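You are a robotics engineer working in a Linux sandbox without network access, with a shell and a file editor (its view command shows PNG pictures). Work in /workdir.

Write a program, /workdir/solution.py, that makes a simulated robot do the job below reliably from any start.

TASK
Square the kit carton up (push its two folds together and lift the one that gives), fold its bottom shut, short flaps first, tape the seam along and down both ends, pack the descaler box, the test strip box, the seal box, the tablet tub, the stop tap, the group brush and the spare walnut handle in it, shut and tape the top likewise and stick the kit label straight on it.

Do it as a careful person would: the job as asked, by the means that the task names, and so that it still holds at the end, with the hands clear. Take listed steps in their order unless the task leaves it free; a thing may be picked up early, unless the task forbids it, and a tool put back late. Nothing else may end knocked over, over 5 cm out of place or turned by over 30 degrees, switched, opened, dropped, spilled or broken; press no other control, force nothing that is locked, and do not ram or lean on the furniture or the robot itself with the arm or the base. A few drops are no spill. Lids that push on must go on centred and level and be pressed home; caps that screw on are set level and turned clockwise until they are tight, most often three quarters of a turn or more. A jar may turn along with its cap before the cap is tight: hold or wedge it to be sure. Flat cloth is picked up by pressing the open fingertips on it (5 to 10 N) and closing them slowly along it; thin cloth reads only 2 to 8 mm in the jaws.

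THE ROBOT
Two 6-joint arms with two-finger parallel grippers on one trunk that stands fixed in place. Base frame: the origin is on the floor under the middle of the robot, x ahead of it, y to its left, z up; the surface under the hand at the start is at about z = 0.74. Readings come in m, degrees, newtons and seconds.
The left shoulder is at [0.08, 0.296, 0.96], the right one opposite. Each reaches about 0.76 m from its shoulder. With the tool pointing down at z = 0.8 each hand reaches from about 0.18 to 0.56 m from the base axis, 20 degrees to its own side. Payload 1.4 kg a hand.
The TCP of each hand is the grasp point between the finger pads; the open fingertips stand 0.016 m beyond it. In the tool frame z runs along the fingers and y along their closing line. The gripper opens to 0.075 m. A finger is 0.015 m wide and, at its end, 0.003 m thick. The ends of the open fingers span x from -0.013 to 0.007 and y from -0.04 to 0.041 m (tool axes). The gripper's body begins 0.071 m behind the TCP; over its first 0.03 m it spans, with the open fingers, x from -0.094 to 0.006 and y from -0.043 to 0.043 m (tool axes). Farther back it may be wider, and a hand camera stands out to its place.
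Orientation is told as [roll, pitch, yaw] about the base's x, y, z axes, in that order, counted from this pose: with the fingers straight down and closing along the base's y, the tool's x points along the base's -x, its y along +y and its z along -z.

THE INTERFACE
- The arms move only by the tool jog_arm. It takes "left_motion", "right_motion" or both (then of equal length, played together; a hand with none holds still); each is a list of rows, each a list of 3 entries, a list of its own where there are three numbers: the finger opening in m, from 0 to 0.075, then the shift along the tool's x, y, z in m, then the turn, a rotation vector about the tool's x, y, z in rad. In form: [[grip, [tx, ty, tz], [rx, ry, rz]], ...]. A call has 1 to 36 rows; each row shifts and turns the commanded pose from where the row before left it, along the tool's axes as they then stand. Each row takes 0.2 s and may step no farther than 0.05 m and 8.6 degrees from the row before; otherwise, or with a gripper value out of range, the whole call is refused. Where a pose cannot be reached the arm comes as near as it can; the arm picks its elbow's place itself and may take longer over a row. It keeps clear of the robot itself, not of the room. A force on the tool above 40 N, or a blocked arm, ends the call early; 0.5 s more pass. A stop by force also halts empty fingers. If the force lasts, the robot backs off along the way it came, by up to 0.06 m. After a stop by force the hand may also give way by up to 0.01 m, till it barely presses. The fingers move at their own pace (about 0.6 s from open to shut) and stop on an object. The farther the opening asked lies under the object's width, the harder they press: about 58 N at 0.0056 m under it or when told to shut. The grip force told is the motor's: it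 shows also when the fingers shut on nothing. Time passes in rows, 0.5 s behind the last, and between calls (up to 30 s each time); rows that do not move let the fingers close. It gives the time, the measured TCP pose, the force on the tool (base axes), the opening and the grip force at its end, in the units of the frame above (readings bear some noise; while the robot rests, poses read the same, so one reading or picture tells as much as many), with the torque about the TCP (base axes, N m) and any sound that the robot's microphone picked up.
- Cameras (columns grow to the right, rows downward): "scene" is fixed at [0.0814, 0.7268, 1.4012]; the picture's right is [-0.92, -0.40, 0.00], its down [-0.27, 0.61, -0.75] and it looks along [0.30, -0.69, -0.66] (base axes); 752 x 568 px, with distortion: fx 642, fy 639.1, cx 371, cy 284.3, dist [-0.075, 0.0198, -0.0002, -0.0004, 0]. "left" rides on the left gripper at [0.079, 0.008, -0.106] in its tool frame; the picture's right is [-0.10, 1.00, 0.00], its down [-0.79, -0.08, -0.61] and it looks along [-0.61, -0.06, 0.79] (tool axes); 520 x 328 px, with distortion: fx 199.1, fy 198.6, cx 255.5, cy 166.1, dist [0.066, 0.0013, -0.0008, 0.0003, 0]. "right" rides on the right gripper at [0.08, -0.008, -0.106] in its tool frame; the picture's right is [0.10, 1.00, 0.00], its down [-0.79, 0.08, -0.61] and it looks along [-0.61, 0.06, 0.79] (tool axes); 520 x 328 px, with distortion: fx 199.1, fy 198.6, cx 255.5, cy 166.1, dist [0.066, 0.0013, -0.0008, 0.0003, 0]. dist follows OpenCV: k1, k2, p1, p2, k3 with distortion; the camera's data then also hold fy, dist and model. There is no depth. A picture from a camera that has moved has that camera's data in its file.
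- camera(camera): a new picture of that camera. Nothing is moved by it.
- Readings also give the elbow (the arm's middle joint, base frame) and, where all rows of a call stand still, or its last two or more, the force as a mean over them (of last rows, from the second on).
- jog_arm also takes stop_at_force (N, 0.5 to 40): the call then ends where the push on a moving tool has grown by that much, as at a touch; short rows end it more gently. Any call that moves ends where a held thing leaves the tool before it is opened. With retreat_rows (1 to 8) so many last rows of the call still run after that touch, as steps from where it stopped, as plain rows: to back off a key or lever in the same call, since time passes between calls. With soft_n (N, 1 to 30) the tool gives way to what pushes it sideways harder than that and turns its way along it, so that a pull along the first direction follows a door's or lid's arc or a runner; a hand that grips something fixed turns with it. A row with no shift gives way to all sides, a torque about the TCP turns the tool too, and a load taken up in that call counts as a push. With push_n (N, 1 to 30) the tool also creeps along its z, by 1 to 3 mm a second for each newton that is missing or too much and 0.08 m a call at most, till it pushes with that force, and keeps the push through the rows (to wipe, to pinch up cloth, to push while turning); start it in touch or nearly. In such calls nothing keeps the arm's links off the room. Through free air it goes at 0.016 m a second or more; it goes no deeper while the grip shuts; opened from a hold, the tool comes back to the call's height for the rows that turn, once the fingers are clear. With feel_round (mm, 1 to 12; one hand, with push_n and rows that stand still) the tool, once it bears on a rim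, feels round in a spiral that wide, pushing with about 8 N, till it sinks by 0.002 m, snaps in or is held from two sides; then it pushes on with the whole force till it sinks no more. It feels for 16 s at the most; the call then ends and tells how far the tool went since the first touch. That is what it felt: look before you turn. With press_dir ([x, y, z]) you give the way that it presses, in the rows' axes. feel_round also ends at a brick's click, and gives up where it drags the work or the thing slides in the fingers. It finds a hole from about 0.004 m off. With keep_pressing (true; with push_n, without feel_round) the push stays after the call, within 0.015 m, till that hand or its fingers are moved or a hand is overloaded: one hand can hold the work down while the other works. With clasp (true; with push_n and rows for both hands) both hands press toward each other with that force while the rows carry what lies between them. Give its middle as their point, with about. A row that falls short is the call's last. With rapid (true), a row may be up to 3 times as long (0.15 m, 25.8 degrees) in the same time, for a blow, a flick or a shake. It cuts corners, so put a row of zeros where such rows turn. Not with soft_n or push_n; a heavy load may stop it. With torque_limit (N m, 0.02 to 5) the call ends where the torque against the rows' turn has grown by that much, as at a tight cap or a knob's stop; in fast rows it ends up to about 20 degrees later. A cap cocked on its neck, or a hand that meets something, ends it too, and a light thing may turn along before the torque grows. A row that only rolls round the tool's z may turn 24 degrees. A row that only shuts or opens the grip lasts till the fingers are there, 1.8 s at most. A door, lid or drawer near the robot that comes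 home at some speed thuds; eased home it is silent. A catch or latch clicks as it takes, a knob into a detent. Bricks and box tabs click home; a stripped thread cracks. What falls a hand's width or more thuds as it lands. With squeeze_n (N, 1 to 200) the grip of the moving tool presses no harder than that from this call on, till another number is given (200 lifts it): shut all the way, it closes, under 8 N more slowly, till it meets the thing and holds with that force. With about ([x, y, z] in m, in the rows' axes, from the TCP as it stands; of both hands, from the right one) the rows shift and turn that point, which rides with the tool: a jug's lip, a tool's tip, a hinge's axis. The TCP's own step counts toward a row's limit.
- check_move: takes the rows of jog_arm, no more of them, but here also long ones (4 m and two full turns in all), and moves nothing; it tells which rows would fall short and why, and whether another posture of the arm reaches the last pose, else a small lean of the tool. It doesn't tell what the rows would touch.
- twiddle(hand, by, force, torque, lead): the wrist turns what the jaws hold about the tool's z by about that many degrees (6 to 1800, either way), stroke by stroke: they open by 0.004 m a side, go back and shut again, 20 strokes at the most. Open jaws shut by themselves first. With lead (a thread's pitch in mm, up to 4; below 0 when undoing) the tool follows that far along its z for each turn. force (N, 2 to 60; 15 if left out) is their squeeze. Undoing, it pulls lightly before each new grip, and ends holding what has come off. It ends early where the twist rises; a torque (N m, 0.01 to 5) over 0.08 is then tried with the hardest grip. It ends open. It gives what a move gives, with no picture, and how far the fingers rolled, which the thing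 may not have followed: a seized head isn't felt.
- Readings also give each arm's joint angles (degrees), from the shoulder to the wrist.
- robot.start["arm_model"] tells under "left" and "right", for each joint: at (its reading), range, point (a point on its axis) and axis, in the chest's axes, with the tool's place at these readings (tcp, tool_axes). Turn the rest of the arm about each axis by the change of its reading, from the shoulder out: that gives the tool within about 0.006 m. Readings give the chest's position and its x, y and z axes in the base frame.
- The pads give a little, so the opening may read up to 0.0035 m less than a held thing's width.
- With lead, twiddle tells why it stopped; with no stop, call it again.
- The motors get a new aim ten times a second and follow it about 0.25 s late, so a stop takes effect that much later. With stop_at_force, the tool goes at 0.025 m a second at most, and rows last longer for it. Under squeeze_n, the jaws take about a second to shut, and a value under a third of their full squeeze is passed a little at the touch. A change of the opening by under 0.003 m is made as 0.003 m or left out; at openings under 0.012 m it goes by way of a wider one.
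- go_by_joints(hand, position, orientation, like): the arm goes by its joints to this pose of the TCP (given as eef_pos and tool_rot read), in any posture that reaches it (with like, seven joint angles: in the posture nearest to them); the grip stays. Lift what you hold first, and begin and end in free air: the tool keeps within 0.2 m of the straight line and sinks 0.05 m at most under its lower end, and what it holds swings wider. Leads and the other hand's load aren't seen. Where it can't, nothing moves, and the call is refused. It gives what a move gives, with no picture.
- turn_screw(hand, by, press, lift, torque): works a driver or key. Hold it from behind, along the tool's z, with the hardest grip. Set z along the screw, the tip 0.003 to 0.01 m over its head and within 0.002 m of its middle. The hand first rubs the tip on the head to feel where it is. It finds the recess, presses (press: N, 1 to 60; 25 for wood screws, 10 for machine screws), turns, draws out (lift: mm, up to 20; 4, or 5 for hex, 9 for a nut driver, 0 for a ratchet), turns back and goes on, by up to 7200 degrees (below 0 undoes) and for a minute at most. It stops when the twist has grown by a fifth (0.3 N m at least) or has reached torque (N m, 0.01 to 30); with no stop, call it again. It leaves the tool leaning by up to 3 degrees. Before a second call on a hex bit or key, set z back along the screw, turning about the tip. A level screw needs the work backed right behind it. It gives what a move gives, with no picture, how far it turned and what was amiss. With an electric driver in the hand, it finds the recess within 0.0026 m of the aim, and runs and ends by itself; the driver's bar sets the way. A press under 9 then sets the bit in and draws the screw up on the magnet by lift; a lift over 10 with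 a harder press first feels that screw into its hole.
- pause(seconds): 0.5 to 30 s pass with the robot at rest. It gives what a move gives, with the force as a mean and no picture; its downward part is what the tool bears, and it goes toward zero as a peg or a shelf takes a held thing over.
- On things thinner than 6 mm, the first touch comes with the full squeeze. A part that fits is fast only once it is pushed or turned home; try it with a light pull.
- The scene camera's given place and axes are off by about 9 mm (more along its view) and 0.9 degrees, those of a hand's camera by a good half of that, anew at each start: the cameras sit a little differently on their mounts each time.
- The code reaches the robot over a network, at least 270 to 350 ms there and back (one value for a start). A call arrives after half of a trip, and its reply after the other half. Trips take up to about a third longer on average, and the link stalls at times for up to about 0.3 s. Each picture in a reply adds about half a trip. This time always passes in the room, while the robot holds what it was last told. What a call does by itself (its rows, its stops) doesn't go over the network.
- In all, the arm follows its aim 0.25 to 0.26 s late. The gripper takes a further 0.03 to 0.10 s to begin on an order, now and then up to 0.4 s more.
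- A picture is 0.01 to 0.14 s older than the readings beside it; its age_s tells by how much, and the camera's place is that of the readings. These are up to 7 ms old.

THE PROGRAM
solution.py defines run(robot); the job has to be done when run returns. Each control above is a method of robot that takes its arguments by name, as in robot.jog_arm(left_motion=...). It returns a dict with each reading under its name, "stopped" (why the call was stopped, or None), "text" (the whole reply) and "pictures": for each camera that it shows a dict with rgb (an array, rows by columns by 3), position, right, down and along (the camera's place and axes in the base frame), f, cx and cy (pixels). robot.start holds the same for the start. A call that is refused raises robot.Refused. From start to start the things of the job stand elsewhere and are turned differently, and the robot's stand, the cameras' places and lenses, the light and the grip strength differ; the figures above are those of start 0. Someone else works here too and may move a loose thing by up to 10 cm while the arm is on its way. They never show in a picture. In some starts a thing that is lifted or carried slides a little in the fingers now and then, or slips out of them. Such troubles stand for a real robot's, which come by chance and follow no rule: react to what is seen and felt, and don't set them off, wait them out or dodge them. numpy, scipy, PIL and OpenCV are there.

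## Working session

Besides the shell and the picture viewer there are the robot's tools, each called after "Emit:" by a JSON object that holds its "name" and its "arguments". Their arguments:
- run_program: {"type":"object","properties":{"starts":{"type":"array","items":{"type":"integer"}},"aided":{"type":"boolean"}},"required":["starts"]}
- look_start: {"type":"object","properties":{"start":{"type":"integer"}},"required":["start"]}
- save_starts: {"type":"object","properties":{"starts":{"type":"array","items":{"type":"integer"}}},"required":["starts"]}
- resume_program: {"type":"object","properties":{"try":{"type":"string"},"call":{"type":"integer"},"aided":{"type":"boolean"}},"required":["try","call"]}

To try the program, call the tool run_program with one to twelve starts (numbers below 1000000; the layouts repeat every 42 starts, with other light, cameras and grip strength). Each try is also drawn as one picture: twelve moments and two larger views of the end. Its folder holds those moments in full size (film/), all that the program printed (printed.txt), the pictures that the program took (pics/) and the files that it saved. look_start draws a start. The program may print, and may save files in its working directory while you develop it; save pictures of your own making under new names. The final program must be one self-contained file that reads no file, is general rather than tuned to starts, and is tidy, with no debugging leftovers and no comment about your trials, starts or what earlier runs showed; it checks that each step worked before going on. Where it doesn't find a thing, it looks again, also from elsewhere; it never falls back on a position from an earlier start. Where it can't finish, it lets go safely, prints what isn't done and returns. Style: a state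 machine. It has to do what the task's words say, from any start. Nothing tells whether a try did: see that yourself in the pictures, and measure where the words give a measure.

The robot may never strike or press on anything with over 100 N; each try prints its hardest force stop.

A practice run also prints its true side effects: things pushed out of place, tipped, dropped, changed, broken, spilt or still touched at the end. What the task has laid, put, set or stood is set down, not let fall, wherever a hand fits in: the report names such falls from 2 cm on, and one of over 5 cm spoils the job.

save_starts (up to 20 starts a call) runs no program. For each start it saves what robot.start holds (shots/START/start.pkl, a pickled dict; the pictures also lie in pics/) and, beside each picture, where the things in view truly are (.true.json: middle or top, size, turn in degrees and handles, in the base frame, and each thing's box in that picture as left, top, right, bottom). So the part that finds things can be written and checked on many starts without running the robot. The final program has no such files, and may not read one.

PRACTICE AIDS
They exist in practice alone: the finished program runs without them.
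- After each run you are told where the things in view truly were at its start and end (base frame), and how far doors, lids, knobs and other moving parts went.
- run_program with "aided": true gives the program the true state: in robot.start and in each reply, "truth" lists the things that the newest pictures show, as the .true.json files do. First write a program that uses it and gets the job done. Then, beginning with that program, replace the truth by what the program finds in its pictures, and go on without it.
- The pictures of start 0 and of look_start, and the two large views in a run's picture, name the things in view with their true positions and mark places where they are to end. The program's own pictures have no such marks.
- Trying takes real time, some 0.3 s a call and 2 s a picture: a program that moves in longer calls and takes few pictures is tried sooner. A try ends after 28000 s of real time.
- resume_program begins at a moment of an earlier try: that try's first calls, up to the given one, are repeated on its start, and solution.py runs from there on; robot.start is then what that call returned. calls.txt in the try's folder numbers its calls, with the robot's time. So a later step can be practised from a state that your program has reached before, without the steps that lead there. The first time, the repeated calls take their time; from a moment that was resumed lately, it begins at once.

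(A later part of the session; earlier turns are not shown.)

```bash
cd /workdir && ls && cmp solution.py old/solution_096.py && wc -l solution.py
```

```text
__pycache__
camlib.py
crop.py
d.sh
dry.py
dry_more.py
ed.py
exp
kin.py
l.sh
lay.py
lg.sh
lib.py
mk.sh
old
ov.sh
pics
recs.py
runs
shots
solution.py
src
start0
tmp
tools_montage.py
tr.py
tr2.py
v.sh
2759 solution.py
```

Emit:
{"name": "run_program", "arguments": {"starts": [32,33,34,35,36,37,38,39,40,41], "aided": false}}

```text
start 32: the program ran to its end; ended at 1997 s after 1098 calls; force stops 1, the hardest at 40 N; side effects: none; picture: runs/096_start32/film.png
truly, at the start (base frame, m): kit carton middle [0.265, -0.108, 0.742], turned -61.0 degrees; descaler box middle [0.418, 0.345, 0.757], turned -81.0 degrees; kit carton inside top [0.226, -0.129, 0.828], turned -61.0 degrees; test strip box middle [0.278, 0.168, 0.751], turned 82.0 degrees; seal box middle [0.398, 0.102, 0.753], turned 113.0 degrees; tablet tub middle [0.198, 0.18, 0.759], turned -177.0 degrees; stop tap middle [0.544, -0.025, 0.758], turned -167.0 degrees; group brush middle [0.507, 0.217, 0.755], turned -162.0 degrees; spare walnut handle middle [0.539, -0.12, 0.754], turned -57.0 degrees; kit label middle [0.541, -0.318, 0.815], turned -109.0 degrees; kit carton back wall middle [0.347, -0.256, 0.752], turned to 178.0 degrees (shut 90.0, open 0.0); kit carton back top flap middle [0.429, -0.211, 0.752], turned to 0.0 degrees (shut 90.0, open 0.0); kit carton front top flap middle [0.347, -0.062, 0.742], turned to 0.0 degrees (shut 90.0, open 0.0); kit carton back bottom flap middle [0.265, -0.302, 0.752], turned to 0.0 degrees (shut 90.0, open 0.0); kit carton left wall middle [0.248, -0.077, 0.749],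 turned to 2.0 degrees (shut 90.0, open 0.0); kit carton left top flap middle [0.326, -0.033, 0.749], turned to 0.0 degrees (shut 90.0, open 0.0)
truly, at the end (base frame, m): kit carton middle [0.519, -0.014, 0.792], turned -91.0 degrees; kit label middle [0.401, -0.015, 0.845], turned -1.0 degrees; blue tape gun middle [0.418, -0.493, 0.769], turned 5.0 degrees; label feeder middle [0.565, -0.326, 0.777], turned -109.0 degrees; kit carton right wall middle [0.43, -0.135, 0.792], turned to 89.3 degrees (shut 90.0, open 0.0); kit carton right top flap middle [0.43, -0.092, 0.839], turned to 90.0 degrees (shut 90.0, open 0.0); kit carton left wall middle [0.433, 0.108, 0.792], turned to 89.3 degrees (shut 90.0, open 0.0); kit carton left top flap middle [0.433, 0.065, 0.839], turned to 90.0 degrees (shut 90.0, open 0.0); kit carton back top flap middle [0.388, -0.014, 0.843], turned to 90.2 degrees (shut 90.0, open 0.0)
truly, parts that move: kit carton back wall turns from 90 (shut) to 0 (open) degrees: 178 at the start, 45 to 178 on the way, 90.7 at the end; kit carton back top flap turns from 90 (shut) to 0 (open) degrees: 0 at the start, 0 to 90.3 on the way, 90.2 at the end; kit carton front top flap turns from 90 (shut) to 0 (open) degrees: 0 at the start, -0.9 to 90.3 on the way, 90.3 at the end; kit carton back bottom flap turns from 90 (shut) to 0 (open) degrees: 0 at the start, -1.4 to 90.3 on the way, 90 at the end; kit carton left wall turns from 90 (shut) to 0 (open) degrees: 2 at the start, 2 to 135 on the way, 89.3 at the end; kit carton left top flap turns from 90 (shut) to 0 (open) degrees: 0 at the start, 0 to 151.3 on the way, 90 at the end; kit carton front bottom flap turns from 90 (shut) to 0 (open) degrees: 0 at the start, 0 to 90.3 on the way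, 90 at the end; kit carton left bottom flap turns from 90 (shut) to 0 (open) degrees: 0 at the start, 0 to 154.7 on the way, 89.8 at the end
Trouble in pack: the move was stopped: stopped in row 4 (left hand): the force on the tool passed its limit at 40 N (the readings are from after the stop); the commanded pose is now the measured one

start 33: the program ran to its end; ended at 2029 s after 1157 calls; force stops 0; side effects: none; picture: runs/096_start33/film.png
truly, at the start (base frame, m): kit carton middle [0.46, -0.11, 0.742], turned -87.0 degrees; descaler box middle [0.475, 0.211, 0.757], turned -18.0 degrees; kit carton inside top [0.415, -0.112, 0.828], turned -87.0 degrees; test strip box middle [0.613, 0.181, 0.751], turned 11.0 degrees; seal box middle [0.703, 0.065, 0.753], turned 81.0 degrees; tablet tub middle [0.371, 0.268, 0.759], turned 82.0 degrees; stop tap middle [0.564, 0.325, 0.758], turned 10.0 degrees; group brush middle [0.534, 0.1, 0.755], turned 158.0 degrees; spare walnut handle middle [0.7, -0.109, 0.754], turned 35.0 degrees; kit label middle [0.67, -0.312, 0.815], turned -73.0 degrees; kit carton back bottom flap middle [0.374, -0.284, 0.752], turned to 0.0 degrees (shut 90.0, open 0.0); kit carton front bottom flap middle [0.366, -0.114, 0.742], turned to 0.0 degrees (shut 90.0, open 0.0); kit carton back wall middle [0.468, -0.28, 0.752], turned to 178.0 degrees (shut 90.0, open 0.0); kit carton left bottom flap middle [0.368, -0.079, 0.749], turned to 0.0 degrees (shut 90.0, open 0.0); kit carton left wall middle [0.458, -0.075, 0.749], turned to 2.0 degrees (shut 90.0, open 0.0); kit carton back top flap middle [0.561, -0.275, 0.752], turned to 0.0 degrees (shut 90.0, open 0.0)
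truly, at the end (base frame, m): kit carton middle [0.513, -0.006, 0.792], turned -90.0 degrees; kit label middle [0.385, 0.0, 0.845], turned 0.0 degrees; blue tape gun middle [0.528, -0.508, 0.769], turned 17.0 degrees; kit carton right wall middle [0.427, -0.128, 0.792], turned to 89.7 degrees (shut 90.0, open 0.0); kit carton left wall middle [0.426, 0.116, 0.792], turned to 89.7 degrees (shut 90.0, open 0.0); kit carton right top flap middle [0.427, -0.085, 0.839], turned to 90.0 degrees (shut 90.0, open 0.0); kit carton left top flap middle [0.426, 0.072, 0.839], turned to 90.0 degrees (shut 90.0, open 0.0)
truly, parts that move: kit carton back bottom flap turns from 90 (shut) to 0 (open) degrees: 0 at the start, -3.5 to 90.3 on the way, 90 at the end; kit carton front bottom flap turns from 90 (shut) to 0 (open) degrees: 0 at the start, -0.6 to 90.3 on the way, 90 at the end; kit carton back wall turns from 90 (shut) to 0 (open) degrees: 178 at the start, 45 to 178 on the way, 90.3 at the end; kit carton left bottom flap turns from 90 (shut) to 0 (open) degrees: 0 at the start, -0.7 to 152.7 on the way, 89.7 at the end; kit carton left wall turns from 90 (shut) to 0 (open) degrees: 2 at the start, 2 to 135 on the way, 89.7 at the end; kit carton back top flap turns from 90 (shut) to 0 (open) degrees: 0 at the start, 0 to 90.3 on the way, 90.1 at the end; kit carton left top flap turns from 90 (shut) to 0 (open) degrees: 0 at the start, -0.9 to 150.4 on the way, 90 at the end; kit carton front top flap turns from 90 (shut) to 0 (open) degrees: 0 at the start, -1.3 to 90.3 on the way, 90.3 at the end
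Trouble in clear: the move was stopped: stopped in row 3 (left hand): the held thing left the tool; the commanded pose is now the measured one

start 34: the program ran to its end; ended at 1962 s after 1137 calls; force stops 0; side effects: none; picture: runs/096_start34/film.png
truly, at the start (base frame, m): kit carton middle [0.383, -0.098, 0.742], turned -76.0 degrees; descaler box middle [0.296, 0.111, 0.757], turned 134.0 degrees; kit carton inside top [0.34, -0.108, 0.828], turned -76.0 degrees; test strip box middle [0.305, 0.22, 0.751], turned -80.0 degrees; seal box middle [0.613, -0.146, 0.753], turned -159.0 degrees; tablet tub middle [0.504, 0.127, 0.759], turned 147.0 degrees; stop tap middle [0.526, 0.26, 0.758], turned -142.0 degrees; group brush middle [0.628, 0.142, 0.755], turned -144.0 degrees; spare walnut handle middle [0.645, -0.014, 0.754], turned 160.0 degrees; kit label middle [0.726, -0.303, 0.815], turned -94.0 degrees; kit carton back bottom flap middle [0.332, -0.285, 0.752], turned to 0.0 degrees (shut 90.0, open 0.0); kit carton back wall middle [0.423, -0.263, 0.752], turned to 178.0 degrees (shut 90.0, open 0.0); kit carton front bottom flap middle [0.292, -0.12, 0.742], turned to 0.0 degrees (shut 90.0, open 0.0); kit carton left bottom flap middle [0.287, -0.085, 0.749], turned to 0.0 degrees (shut 90.0, open 0.0); kit carton left wall middle [0.375, -0.064, 0.749], turned to 2.0 degrees (shut 90.0, open 0.0); kit carton back top flap middle [0.514, -0.241, 0.752], turned to 0.0 degrees (shut 90.0, open 0.0)
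truly, at the end (base frame, m): kit carton middle [0.456, 0.095, 0.792], turned -50.0 degrees; descaler box middle [0.345, 0.002, 0.764], turned -47.0 degrees; seal box middle [0.43, 0.072, 0.785], turned 127.0 degrees; tablet tub middle [0.355, 0.007, 0.801], turned -173.0 degrees; stop tap middle [0.424, 0.067, 0.817], turned -50.0 degrees; group brush middle [0.385, 0.037, 0.762], turned -50.0 degrees; spare walnut handle middle [0.407, 0.057, 0.76], turned 130.0 degrees; kit label middle [0.726, -0.303, 0.815], turned -94.0 degrees; kit carton left wall middle [0.313, 0.131, 0.792], turned to 87.9 degrees (shut 90.0, open 0.0); kit carton left top flap middle [0.341, 0.1, 0.847], turned to 79.6 degrees (shut 90.0, open 0.0); blue tape gun middle [0.543, -0.476, 0.769], turned -6.0 degrees; kit carton front top flap middle [0.456, 0.096, 0.886], turned to -0.5 degrees (shut 90.0, open 0.0); kit carton back top flap middle [0.326, -0.02, 0.886], turned to 0.1 degrees (shut 90.0, open 0.0); kit carton back wall middle [0.326, -0.02, 0.792], turned to 92.1 degrees (shut 90.0, open 0.0)
truly, parts that move: kit carton back bottom flap turns from 90 (shut) to 0 (open) degrees: 0 at the start, 0 to 90.2 on the way, 90.1 at the end; kit carton back wall turns from 90 (shut) to 0 (open) degrees: 178 at the start, 45 to 178 on the way, 92.1 at the end; kit carton front bottom flap turns from 90 (shut) to 0 (open) degrees: 0 at the start, 0 to 90.3 on the way, 90 at the end; kit carton left bottom flap turns from 90 (shut) to 0 (open) degrees: 0 at the start, 0 to 154.6 on the way, 89.7 at the end; kit carton left wall turns from 90 (shut) to 0 (open) degrees: 2 at the start, 2 to 135 on the way, 87.9 at the end; kit carton back top flap turns from 90 (shut) to 0 (open) degrees: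 0 at the start, -0.1 to 1 on the way, 0.1 at the end; kit carton left top flap turns from 90 (shut) to 0 (open) degrees: 0 at the start, -0.4 to 147.5 on the way, 79.6 at the end; kit carton front top flap turns from 90 (shut) to 0 (open) degrees: 0 at the start, -0.5 to 0.9 on the way, -0.5 at the end
Trouble in clear: the move was stopped: stopped in row 9 (right hand): the held thing left the tool; the commanded pose is now the measured one
Trouble in fold_short_flaps: the carton does not look as it should
Trouble in recover: the carton does not look as it should
Trouble in recover: the carton does not look as it should
Trouble in recover: the carton does not look as it should
Trouble in recover: the carton does not look as it should
Trouble in recover: the carton does not look as it should
Trouble in recover: the carton does not look as it should
Trouble in recover: the carton does not look as it should
Trouble in recover: the carton does not look as it should
Trouble in recover: the carton does not look as it should
Trouble in recover: the carton does not look as it should
Not done: fold and tape the top, stick the label straight on

start 35: the program ran to its end; ended at 1822 s after 1035 calls; force stops 0; side effects: none; picture: runs/096_start35/film.png
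truly, at the start (base frame, m): kit carton middle [0.315, 0.025, 0.742], turned -90.0 degrees; descaler box middle [0.428, 0.21, 0.757], turned -100.0 degrees; kit carton inside top [0.27, 0.025, 0.828], turned -90.0 degrees; test strip box middle [0.21, 0.398, 0.751], turned 85.0 degrees; seal box middle [0.219, 0.231, 0.753], turned 12.0 degrees; tablet tub middle [0.293, 0.386, 0.759], turned -132.0 degrees; stop tap middle [0.575, 0.202, 0.758], turned 74.0 degrees; group brush middle [0.42, 0.381, 0.755], turned 122.0 degrees; spare walnut handle middle [0.524, -0.104, 0.754], turned 178.0 degrees; kit label middle [0.545, -0.2, 0.815], turned -90.0 degrees; kit carton front bottom flap middle [0.221, 0.025, 0.742], turned to 0.0 degrees (shut 90.0, open 0.0); kit carton left bottom flap middle [0.225, 0.06, 0.749], turned to 0.0 degrees (shut 90.0, open 0.0); kit carton left wall middle [0.315, 0.06, 0.749], turned to 2.0 degrees (shut 90.0, open 0.0); kit carton back wall middle [0.315, -0.145, 0.752], turned to 178.0 degrees (shut 90.0, open 0.0); kit carton back bottom flap middle [0.221, -0.145, 0.752], turned to 0.0 degrees (shut 90.0, open 0.0); kit carton left top flap middle [0.405, 0.06, 0.749], turned to 0.0 degrees (shut 90.0, open 0.0)
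truly, at the end (base frame, m): kit carton middle [0.504, 0.004, 0.792], turned -90.0 degrees; kit label middle [0.374, 0.005, 0.845], turned 1.0 degrees; blue tape gun middle [0.345, -0.396, 0.769], turned 3.0 degrees; kit carton left wall middle [0.416, 0.125, 0.792], turned to 89.3 degrees (shut 90.0, open 0.0); kit carton right wall middle [0.418, -0.119, 0.792], turned to 89.3 degrees (shut 90.0, open 0.0); kit carton left top flap middle [0.417, 0.081, 0.839], turned to 89.9 degrees (shut 90.0, open 0.0); kit carton right top flap middle [0.417, -0.076, 0.839], turned to 89.9 degrees (shut 90.0, open 0.0); label feeder middle [0.571, -0.2, 0.777], turned -90.0 degrees
truly, parts that move: kit carton front bottom flap turns from 90 (shut) to 0 (open) degrees: 0 at the start, 0 to 90.3 on the way, 90.2 at the end; kit carton left bottom flap turns from 90 (shut) to 0 (open) degrees: 0 at the start, -0.9 to 154.8 on the way, 89.8 at the end; kit carton left wall turns from 90 (shut) to 0 (open) degrees: 2 at the start, 2 to 135 on the way, 89.3 at the end; kit carton back wall turns from 90 (shut) to 0 (open) degrees: 178 at the start, 45 to 178 on the way, 90.7 at the end; kit carton back bottom flap turns from 90 (shut) to 0 (open) degrees: 0 at the start, 0 to 90.3 on the way, 90 at the end; kit carton left top flap turns from 90 (shut) to 0 (open) degrees: 0 at the start, -0.6 to 155.6 on the way, 89.9 at the end; kit carton back top flap turns from 90 (shut) to 0 (open) degrees: 0 at the start, 0 to 90.3 on the way, 90.2 at the end; kit carton front top flap turns from 90 (shut) to 0 (open) degrees: 0 at the start, -1 to 90.3 on the way, 90.2 at the end

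start 36: the program ran to its end; ended at 2075 s after 1084 calls; force stops 0; side effects: none; picture: runs/096_start36/film.png
truly, at the start (base frame, m): kit carton middle [0.361, -0.145, 0.742], turned -73.0 degrees; descaler box middle [0.485, 0.059, 0.757], turned -148.0 degrees; kit carton inside top [0.319, -0.158, 0.828], turned -73.0 degrees; test strip box middle [0.367, 0.053, 0.751], turned -5.0 degrees; seal box middle [0.474, 0.17, 0.753], turned -134.0 degrees; tablet tub middle [0.375, 0.291, 0.759], turned 122.0 degrees; stop tap middle [0.618, 0.158, 0.758], turned -144.0 degrees; group brush middle [0.566, -0.107, 0.755], turned 91.0 degrees; spare walnut handle middle [0.662, -0.145, 0.754], turned 80.0 degrees; kit label middle [0.651, -0.378, 0.815], turned -59.0 degrees; kit carton left bottom flap middle [0.265, -0.138, 0.749], turned to 0.0 degrees (shut 90.0, open 0.0); kit carton front bottom flap middle [0.272, -0.173, 0.742], turned to 0.0 degrees (shut 90.0, open 0.0); kit carton left wall middle [0.351, -0.112, 0.749], turned to 2.0 degrees (shut 90.0, open 0.0); kit carton left top flap middle [0.437, -0.085, 0.749], turned to 0.0 degrees (shut 90.0, open 0.0); kit carton front top flap middle [0.451, -0.118, 0.742], turned to 0.0 degrees (shut 90.0, open 0.0); kit carton back bottom flap middle [0.321, -0.335, 0.752], turned to 0.0 degrees (shut 90.0, open 0.0)
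truly, at the end (base frame, m): kit carton middle [0.513, -0.003, 0.792], turned -87.0 degrees; kit label middle [0.389, -0.01, 0.845], turned 2.0 degrees; blue tape gun middle [0.436, -0.562, 0.769], turned 14.0 degrees; kit carton right wall middle [0.432, -0.13, 0.792], turned to 88.8 degrees (shut 90.0, open 0.0); kit carton left wall middle [0.42, 0.113, 0.792], turned to 88.8 degrees (shut 90.0, open 0.0); kit carton right top flap middle [0.429, -0.087, 0.839], turned to 90.0 degrees (shut 90.0, open 0.0); kit carton left top flap middle [0.423, 0.07, 0.839], turned to 90.0 degrees (shut 90.0, open 0.0); kit carton back top flap middle [0.383, -0.012, 0.843], turned to 90.1 degrees (shut 90.0, open 0.0)
truly, parts that move: kit carton left bottom flap turns from 90 (shut) to 0 (open) degrees: 0 at the start, -0.4 to 153.8 on the way, 89.8 at the end; kit carton front bottom flap turns from 90 (shut) to 0 (open) degrees: 0 at the start, -0.5 to 90.3 on the way, 90 at the end; kit carton left wall turns from 90 (shut) to 0 (open) degrees: 2 at the start, 2 to 135 on the way, 88.8 at the end; kit carton left top flap turns from 90 (shut) to 0 (open) degrees: 0 at the start, -0.8 to 154.3 on the way, 90 at the end; kit carton front top flap turns from 90 (shut) to 0 (open) degrees: 0 at the start, -1.5 to 90.3 on the way, 90.3 at the end; kit carton back bottom flap turns from 90 (shut) to 0 (open) degrees: 0 at the start, -1.2 to 90.3 on the way, 90 at the end; kit carton back wall turns from 90 (shut) to 0 (open) degrees: 178 at the start, 45 to 178 on the way, 91.2 at the end; kit carton back top flap turns from 90 (shut) to 0 (open) degrees: 0 at the start, 0 to 90.3 on the way, 90.1 at the end

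start 37: the program ran to its end; ended at 2577 s after 1443 calls; force stops 2, the hardest at 43 N; side effects: none; picture: runs/096_start37/film.png
truly, at the start (base frame, m): kit carton middle [0.415, 0.075, 0.742], turned -90.0 degrees; descaler box middle [0.351, 0.261, 0.757], turned 146.0 degrees; kit carton inside top [0.37, 0.075, 0.828], turned -90.0 degrees; test strip box middle [0.299, 0.409, 0.751], turned 71.0 degrees; seal box middle [0.592, 0.387, 0.753], turned -49.0 degrees; tablet tub middle [0.652, 0.21, 0.759], turned 179.0 degrees; stop tap middle [0.634, 0.286, 0.758], turned 173.0 degrees; group brush middle [0.545, 0.236, 0.755], turned -3.0 degrees; spare walnut handle middle [0.642, 0.018, 0.754], turned 16.0 degrees; kit label middle [0.645, -0.15, 0.815], turned -90.0 degrees; kit carton back bottom flap middle [0.321, -0.095, 0.752], turned to 0.0 degrees (shut 90.0, open 0.0); kit carton left bottom flap middle [0.325, 0.11, 0.749], turned to 0.0 degrees (shut 90.0, open 0.0); kit carton right bottom flap middle [0.325, -0.13, 0.745], turned to -0.0 degrees (shut 90.0, open 0.0); kit carton front bottom flap middle [0.321, 0.075, 0.742], turned to 0.0 degrees (shut 90.0, open 0.0); kit carton left wall middle [0.415, 0.11, 0.749], turned to 2.0 degrees (shut 90.0, open 0.0); kit carton back wall middle [0.415, -0.095, 0.752], turned to 178.0 degrees (shut 90.0, open 0.0)
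truly, at the end (base frame, m): kit carton middle [0.552, -0.059, 0.793], turned -112.0 degrees; test strip box middle [0.55, 0.019, 0.758], turned 88.0 degrees; seal box middle [0.456, 0.077, 0.773], turned -22.0 degrees; kit label middle [0.645, -0.15, 0.815], turned -90.0 degrees; blue tape gun middle [0.459, -0.346, 0.769], turned 2.0 degrees; kit carton right wall middle [0.426, -0.14, 0.792], turned to 90.9 degrees (shut 90.0, open 0.0); kit carton right top flap middle [0.443, -0.1, 0.841], turned to 87.9 degrees (shut 90.0, open 0.0)
truly, parts that move: kit carton back bottom flap turns from 90 (shut) to 0 (open) degrees: 0 at the start, -1.4 to 90.3 on the way, 89.9 at the end; kit carton left bottom flap turns from 90 (shut) to 0 (open) degrees: 0 at the start, -0.8 to 151.6 on the way, 89.7 at the end; kit carton right bottom flap turns from 90 (shut) to 0 (open) degrees: -0 at the start, -0.7 to 151.3 on the way, 89.7 at the end; kit carton front bottom flap turns from 90 (shut) to 0 (open) degrees: 0 at the start, 0 to 90.3 on the way, 89.9 at the end; kit carton left wall turns from 90 (shut) to 0 (open) degrees: 2 at the start, 2 to 135 on the way, 90.9 at the end; kit carton back wall turns from 90 (shut) to 0 (open) degrees: 178 at the start, 45 to 178 on the way, 89.1 at the end; kit carton right wall turns from 90 (shut) to 0 (open) degrees: 2 at the start, 2 to 135 on the way, 90.9 at the end; kit carton left top flap turns from 90 (shut) to 0 (open) degrees: 0 at the start, -1 to 148.4 on the way, 86.2 at the end
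Trouble in pack: the move was stopped: stopped in row 5 (left hand): the held thing left the tool; the commanded pose is now the measured one
Trouble in check_tape: the move was stopped: stopped in row 6 (right hand): the force on the tool passed its limit at 41 N (the readings are from after the stop); the commanded pose is now the measured one
Trouble in check_tape: the move was stopped: stopped in row 5 (left hand): the arm was blocked; the commanded pose is now the measured one
Trouble in tape_seam: the move was stopped: stopped in row 5 (right hand): the held thing left the tool; the commanded pose is now the measured one
Trouble in check_tape: the move was stopped: stopped in row 6 (right hand): the force on the tool passed its limit at 43 N (the readings are from after the stop); the commanded pose is now the measured one
Trouble in check_tape: the move was stopped: stopped in row 5 (left hand): the arm was blocked; the commanded pose is now the measured one
Trouble in check_tape: the move was stopped: stopped in row 5 (left hand): the arm was blocked; the commanded pose is now the measured one
Not done: fold and tape the top, stick the label straight on

start 38: the program ran to its end; ended at 1988 s after 1063 calls; force stops 0; side effects: none; picture: runs/096_start38/film.png
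truly, at the start (base frame, m): kit carton middle [0.333, -0.011, 0.742], turned -83.0 degrees; descaler box middle [0.33, 0.255, 0.757], turned -23.0 degrees; kit carton inside top [0.289, -0.017, 0.828], turned -83.0 degrees; test strip box middle [0.359, 0.382, 0.751], turned -114.0 degrees; tablet tub middle [0.488, 0.171, 0.759], turned 1.0 degrees; stop tap middle [0.591, 0.149, 0.758], turned -66.0 degrees; group brush middle [0.454, 0.316, 0.755], turned 52.0 degrees; spare walnut handle middle [0.563, -0.032, 0.754], turned 140.0 degrees; kit label middle [0.578, -0.2, 0.815], turned -89.0 degrees; kit carton back wall middle [0.354, -0.18, 0.752], turned to 178.0 degrees (shut 90.0, open 0.0); kit carton left wall middle [0.329, 0.024, 0.749], turned to 2.0 degrees (shut 90.0, open 0.0); kit carton back bottom flap middle [0.261, -0.191, 0.752], turned to 0.0 degrees (shut 90.0, open 0.0); kit carton front bottom flap middle [0.24, -0.023, 0.742], turned to 0.0 degrees (shut 90.0, open 0.0); kit carton left bottom flap middle [0.24, 0.013, 0.749], turned to 0.0 degrees (shut 90.0, open 0.0); kit carton right wall middle [0.358, -0.215, 0.745], turned to 2.0 degrees (shut 90.0, open 0.0); kit carton back top flap middle [0.447, -0.168, 0.752], turned to 0.0 degrees (shut 90.0, open 0.0)
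truly, at the end (base frame, m): kit carton middle [0.519, -0.006, 0.792], turned -84.0 degrees; kit label middle [0.389, -0.017, 0.845], turned 5.0 degrees; blue tape gun middle [0.413, -0.46, 0.769], turned -6.0 degrees; kit carton right wall middle [0.445, -0.137, 0.792], turned to 89.4 degrees (shut 90.0, open 0.0); kit carton left wall middle [0.42, 0.105, 0.792], turned to 89.4 degrees (shut 90.0, open 0.0); kit carton right top flap middle [0.441, -0.094, 0.839], turned to 90.0 degrees (shut 90.0, open 0.0); kit carton left top flap middle [0.425, 0.063, 0.839], turned to 90.0 degrees (shut 90.0, open 0.0); kit carton back top flap middle [0.389, -0.021, 0.843], turned to 90.2 degrees (shut 90.0, open 0.0); kit carton back wall middle [0.346, -0.025, 0.792], turned to 90.6 degrees (shut 90.0, open 0.0)
truly, parts that move: kit carton back wall turns from 90 (shut) to 0 (open) degrees: 178 at the start, 45 to 178 on the way, 90.6 at the end; kit carton left wall turns from 90 (shut) to 0 (open) degrees: 2 at the start, 2 to 135 on the way, 89.4 at the end; kit carton back bottom flap turns from 90 (shut) to 0 (open) degrees: 0 at the start, -1.5 to 90.2 on the way, 90 at the end; kit carton front bottom flap turns from 90 (shut) to 0 (open) degrees: 0 at the start, -0.9 to 90.3 on the way, 90.1 at the end; kit carton left bottom flap turns from 90 (shut) to 0 (open) degrees: 0 at the start, 0 to 155.3 on the way, 89.8 at the end; kit carton right wall turns from 90 (shut) to 0 (open) degrees: 2 at the start, 2 to 135 on the way, 89.4 at the end; kit carton back top flap turns from 90 (shut) to 0 (open) degrees: 0 at the start, 0 to 90.3 on the way, 90.2 at the end; kit carton right bottom flap turns from 90 (shut) to 0 (open) degrees: -0 at the start, -0.1 to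 151 on the way, 89.7 at the end

start 39: the program ran to its end; ended at 1868 s after 1086 calls; force stops 0; side effects: none; picture: runs/096_start39/film.png
truly, at the start (base frame, m): kit carton middle [0.365, 0.025, 0.742], turned -90.0 degrees; descaler box middle [0.263, 0.421, 0.757], turned 92.0 degrees; kit carton inside top [0.32, 0.025, 0.828], turned -90.0 degrees; test strip box middle [0.415, 0.404, 0.751], turned -10.0 degrees; seal box middle [0.536, 0.342, 0.753], turned 67.0 degrees; tablet tub middle [0.383, 0.23, 0.759], turned -147.0 degrees; stop tap middle [0.647, 0.08, 0.758], turned 100.0 degrees; group brush middle [0.279, 0.339, 0.755], turned -172.0 degrees; spare walnut handle middle [0.628, 0.223, 0.754], turned -81.0 degrees; kit label middle [0.595, -0.2, 0.815], turned -90.0 degrees; kit carton front bottom flap middle [0.271, 0.025, 0.742], turned to 0.0 degrees (shut 90.0, open 0.0); kit carton left bottom flap middle [0.275, 0.06, 0.749], turned to 0.0 degrees (shut 90.0, open 0.0); kit carton left wall middle [0.365, 0.06, 0.749], turned to 2.0 degrees (shut 90.0, open 0.0); kit carton back bottom flap middle [0.271, -0.145, 0.752], turned to 0.0 degrees (shut 90.0, open 0.0); kit carton back wall middle [0.365, -0.145, 0.752], turned to 178.0 degrees (shut 90.0, open 0.0); kit carton left top flap middle [0.455, 0.06, 0.749], turned to 0.0 degrees (shut 90.0, open 0.0)
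truly, at the end (base frame, m): kit carton middle [0.515, -0.011, 0.792], turned -88.0 degrees; kit label middle [0.391, -0.019, 0.845], turned 3.0 degrees; blue tape gun middle [0.402, -0.392, 0.769], turned 3.0 degrees; kit carton right wall middle [0.433, -0.137, 0.792], turned to 89.7 degrees (shut 90.0, open 0.0); kit carton right top flap middle [0.431, -0.093, 0.839], turned to 90.0 degrees (shut 90.0, open 0.0); kit carton left wall middle [0.423, 0.107, 0.792], turned to 89.7 degrees (shut 90.0, open 0.0); kit carton left top flap middle [0.425, 0.064, 0.839], turned to 90.0 degrees (shut 90.0, open 0.0); kit carton back top flap middle [0.385, -0.017, 0.843], turned to 90.2 degrees (shut 90.0, open 0.0)
truly, parts that move: kit carton front bottom flap turns from 90 (shut) to 0 (open) degrees: 0 at the start, -0.2 to 90.3 on the way, 90.1 at the end; kit carton left bottom flap turns from 90 (shut) to 0 (open) degrees: 0 at the start, -0.5 to 154.4 on the way, 89.7 at the end; kit carton left wall turns from 90 (shut) to 0 (open) degrees: 2 at the start, 2 to 135 on the way, 89.7 at the end; kit carton back bottom flap turns from 90 (shut) to 0 (open) degrees: 0 at the start, -0.6 to 90.3 on the way, 90 at the end; kit carton back wall turns from 90 (shut) to 0 (open) degrees: 178 at the start, 45 to 178 on the way, 90.3 at the end; kit carton left top flap turns from 90 (shut) to 0 (open) degrees: 0 at the start, -0.6 to 151.9 on the way, 90 at the end; kit carton back top flap turns from 90 (shut) to 0 (open) degrees: 0 at the start, -0.2 to 90.3 on the way, 90.2 at the end; kit carton front top flap turns from 90 (shut) to 0 (open) degrees: 0 at the start, -2.1 to 90.3 on the way, 90.3 at the end

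start 40: the program ran to its end; ended at 2687 s after 1591 calls; force stops 2, the hardest at 42 N; side effects: none; picture: runs/096_start40/film.png
truly, at the start (base frame, m): kit carton middle [0.365, -0.075, 0.742], turned -90.0 degrees; descaler box middle [0.241, 0.314, 0.757], turned -64.0 degrees; kit carton inside top [0.32, -0.075, 0.828], turned -90.0 degrees; test strip box middle [0.416, 0.097, 0.751], turned 172.0 degrees; seal box middle [0.628, 0.061, 0.753], turned 14.0 degrees; tablet tub middle [0.271, 0.116, 0.759], turned -178.0 degrees; stop tap middle [0.459, 0.249, 0.758], turned -162.0 degrees; group brush middle [0.532, 0.149, 0.755], turned 170.0 degrees; spare walnut handle middle [0.595, -0.107, 0.754], turned -163.0 degrees; kit label middle [0.595, -0.3, 0.815], turned -90.0 degrees; kit carton front bottom flap middle [0.271, -0.075, 0.742], turned to 0.0 degrees (shut 90.0, open 0.0); kit carton left bottom flap middle [0.275, -0.04, 0.749], turned to 0.0 degrees (shut 90.0, open 0.0); kit carton left wall middle [0.365, -0.04, 0.749], turned to 2.0 degrees (shut 90.0, open 0.0); kit carton back bottom flap middle [0.271, -0.245, 0.752], turned to 0.0 degrees (shut 90.0, open 0.0); kit carton back wall middle [0.365, -0.245, 0.752], turned to 178.0 degrees (shut 90.0, open 0.0); kit carton left top flap middle [0.455, -0.04, 0.749], turned to 0.0 degrees (shut 90.0, open 0.0)
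truly, at the end (base frame, m): kit carton middle [0.335, 0.002, 0.792], turned 88.0 degrees; kit label middle [0.595, -0.3, 0.815], turned -90.0 degrees; blue tape gun middle [0.4, -0.496, 0.769], turned 3.0 degrees; kit carton left wall middle [0.418, -0.125, 0.792], turned to 91.2 degrees (shut 90.0, open 0.0); kit carton right wall middle [0.426, 0.119, 0.792], turned to 91.2 degrees (shut 90.0, open 0.0); kit carton left top flap middle [0.42, -0.082, 0.841], turned to 88.1 degrees (shut 90.0, open 0.0); kit carton right top flap middle [0.424, 0.075, 0.84], turned to 88.5 degrees (shut 90.0, open 0.0); label feeder middle [0.621, -0.3, 0.777], turned -90.0 degrees; kit carton front top flap middle [0.37, 0.0, 0.869], turned to 53.3 degrees (shut 90.0, open 0.0)
truly, parts that move: kit carton front bottom flap turns from 90 (shut) to 0 (open) degrees: 0 at the start, 0 to 90.3 on the way, 90 at the end; kit carton left bottom flap turns from 90 (shut) to 0 (open) degrees: 0 at the start, -0.8 to 153.3 on the way, 89.7 at the end; kit carton left wall turns from 90 (shut) to 0 (open) degrees: 2 at the start, 2 to 135 on the way, 91.2 at the end; kit carton back bottom flap turns from 90 (shut) to 0 (open) degrees: 0 at the start, -0.6 to 90.3 on the way, 90 at the end; kit carton back wall turns from 90 (shut) to 0 (open) degrees: 178 at the start, 45 to 178 on the way, 88.8 at the end; kit carton left top flap turns from 90 (shut) to 0 (open) degrees: 0 at the start, -0.2 to 153.3 on the way, 88.1 at the end; kit carton right bottom flap turns from 90 (shut) to 0 (open) degrees: -0 at the start, -0 to 152.9 on the way, 89.7 at the end; kit carton right wall turns from 90 (shut) to 0 (open) degrees: 2 at the start, 2 to 135 on the way, 91.2 at the end
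Trouble in pack: the move was stopped: stopped in row 3 (left hand): the held thing left the tool; the commanded pose is now the measured one
Trouble in check_tape: the move was stopped: stopped in row 6 (right hand): the force on the tool passed its limit at 42 N (the readings are from after the stop); the commanded pose is now the measured one
Trouble in check_tape: the move was stopped: stopped in row 1 (right hand): the force on the tool passed its limit at 40 N (the readings are from after the stop); the commanded pose is now the measured one
Trouble in face_carton: the move was stopped: stopped in row 5 (right hand): the arm was blocked; the commanded pose is now the measured one
Trouble in face_carton: the move was stopped: stopped in row 1 (left hand): the arm was blocked (arm near the other arm); the commanded pose is now the measured one
Not done: fold and tape the top, stick the label straight on

start 41: the program ran to its end; ended at 1924 s after 1108 calls; force stops 0; side effects: none; picture: runs/096_start41/film.png
truly, at the start (base frame, m): kit carton middle [0.502, -0.01, 0.742], turned -97.0 degrees; descaler box middle [0.352, 0.19, 0.757], turned 62.0 degrees; kit carton inside top [0.458, -0.005, 0.828], turned -97.0 degrees; test strip box middle [0.544, 0.285, 0.751], turned -160.0 degrees; seal box middle [0.58, 0.171, 0.753], turned -17.0 degrees; tablet tub middle [0.346, 0.298, 0.759], turned 72.0 degrees; stop tap middle [0.471, 0.356, 0.758], turned -29.0 degrees; group brush middle [0.721, 0.337, 0.755], turned -96.0 degrees; spare walnut handle middle [0.688, 0.038, 0.754], turned 159.0 degrees; kit label middle [0.715, -0.228, 0.815], turned -110.0 degrees; blue tape gun middle [0.478, -0.418, 0.769], turned 27.0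 degrees; kit carton right bottom flap middle [0.386, -0.202, 0.745], turned to -0.0 degrees (shut 90.0, open 0.0); kit carton back bottom flap middle [0.387, -0.167, 0.752], turned to 0.0 degrees (shut 90.0, open 0.0); kit carton right wall middle [0.475, -0.214, 0.745], turned to 2.0 degrees (shut 90.0, open 0.0); kit carton back wall middle [0.48, -0.179, 0.752], turned to 178.0 degrees (shut 90.0, open 0.0); kit carton right top flap middle [0.565, -0.225, 0.745], turned to -0.0 degrees (shut 90.0, open 0.0)
truly, at the end (base frame, m): kit carton middle [0.518, -0.012, 0.792], turned -88.0 degrees; kit label middle [0.384, -0.013, 0.845], turned 2.0 degrees; blue tape gun middle [0.484, -0.415, 0.769], turned 26.0 degrees; kit carton right wall middle [0.436, -0.14, 0.792], turned to 88.4 degrees (shut 90.0, open 0.0); kit carton right top flap middle [0.434, -0.096, 0.839], turned to 90.0 degrees (shut 90.0, open 0.0); kit carton left wall middle [0.426, 0.104, 0.792], turned to 88.4 degrees (shut 90.0, open 0.0); kit carton left top flap middle [0.429, 0.061, 0.839], turned to 90.0 degrees (shut 90.0, open 0.0); kit carton back top flap middle [0.388, -0.022, 0.843], turned to 90.2 degrees (shut 90.0, open 0.0); kit carton back wall middle [0.345, -0.024, 0.792], turned to 91.6 degrees (shut 90.0, open 0.0)
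truly, parts that move: kit carton right bottom flap turns from 90 (shut) to 0 (open) degrees: -0 at the start, -0 to 153.6 on the way, 89.7 at the end; kit carton back bottom flap turns from 90 (shut) to 0 (open) degrees: 0 at the start, -1.4 to 90.3 on the way, 90 at the end; kit carton right wall turns from 90 (shut) to 0 (open) degrees: 2 at the start, 2 to 135 on the way, 88.4 at the end; kit carton back wall turns from 90 (shut) to 0 (open) degrees: 178 at the start, 45 to 178 on the way, 91.6 at the end; kit carton right top flap turns from 90 (shut) to 0 (open) degrees: -0 at the start, -1.5 to 152.6 on the way, 90 at the end; kit carton left bottom flap turns from 90 (shut) to 0 (open) degrees: 0 at the start, -0.3 to 152.4 on the way, 89.7 at the end; kit carton front bottom flap turns from 90 (shut) to 0 (open) degrees: 0 at the start, -0.3 to 90.3 on the way, 90 at the end; kit carton left wall turns from 90 (shut) to 0 (open) degrees: 2 at the start, 2 to 135 on the way, 88.4 at the end
Trouble in pack: the move was stopped: stopped in row 4 (left hand): the held thing left the tool; the commanded pose is now the measured one
```

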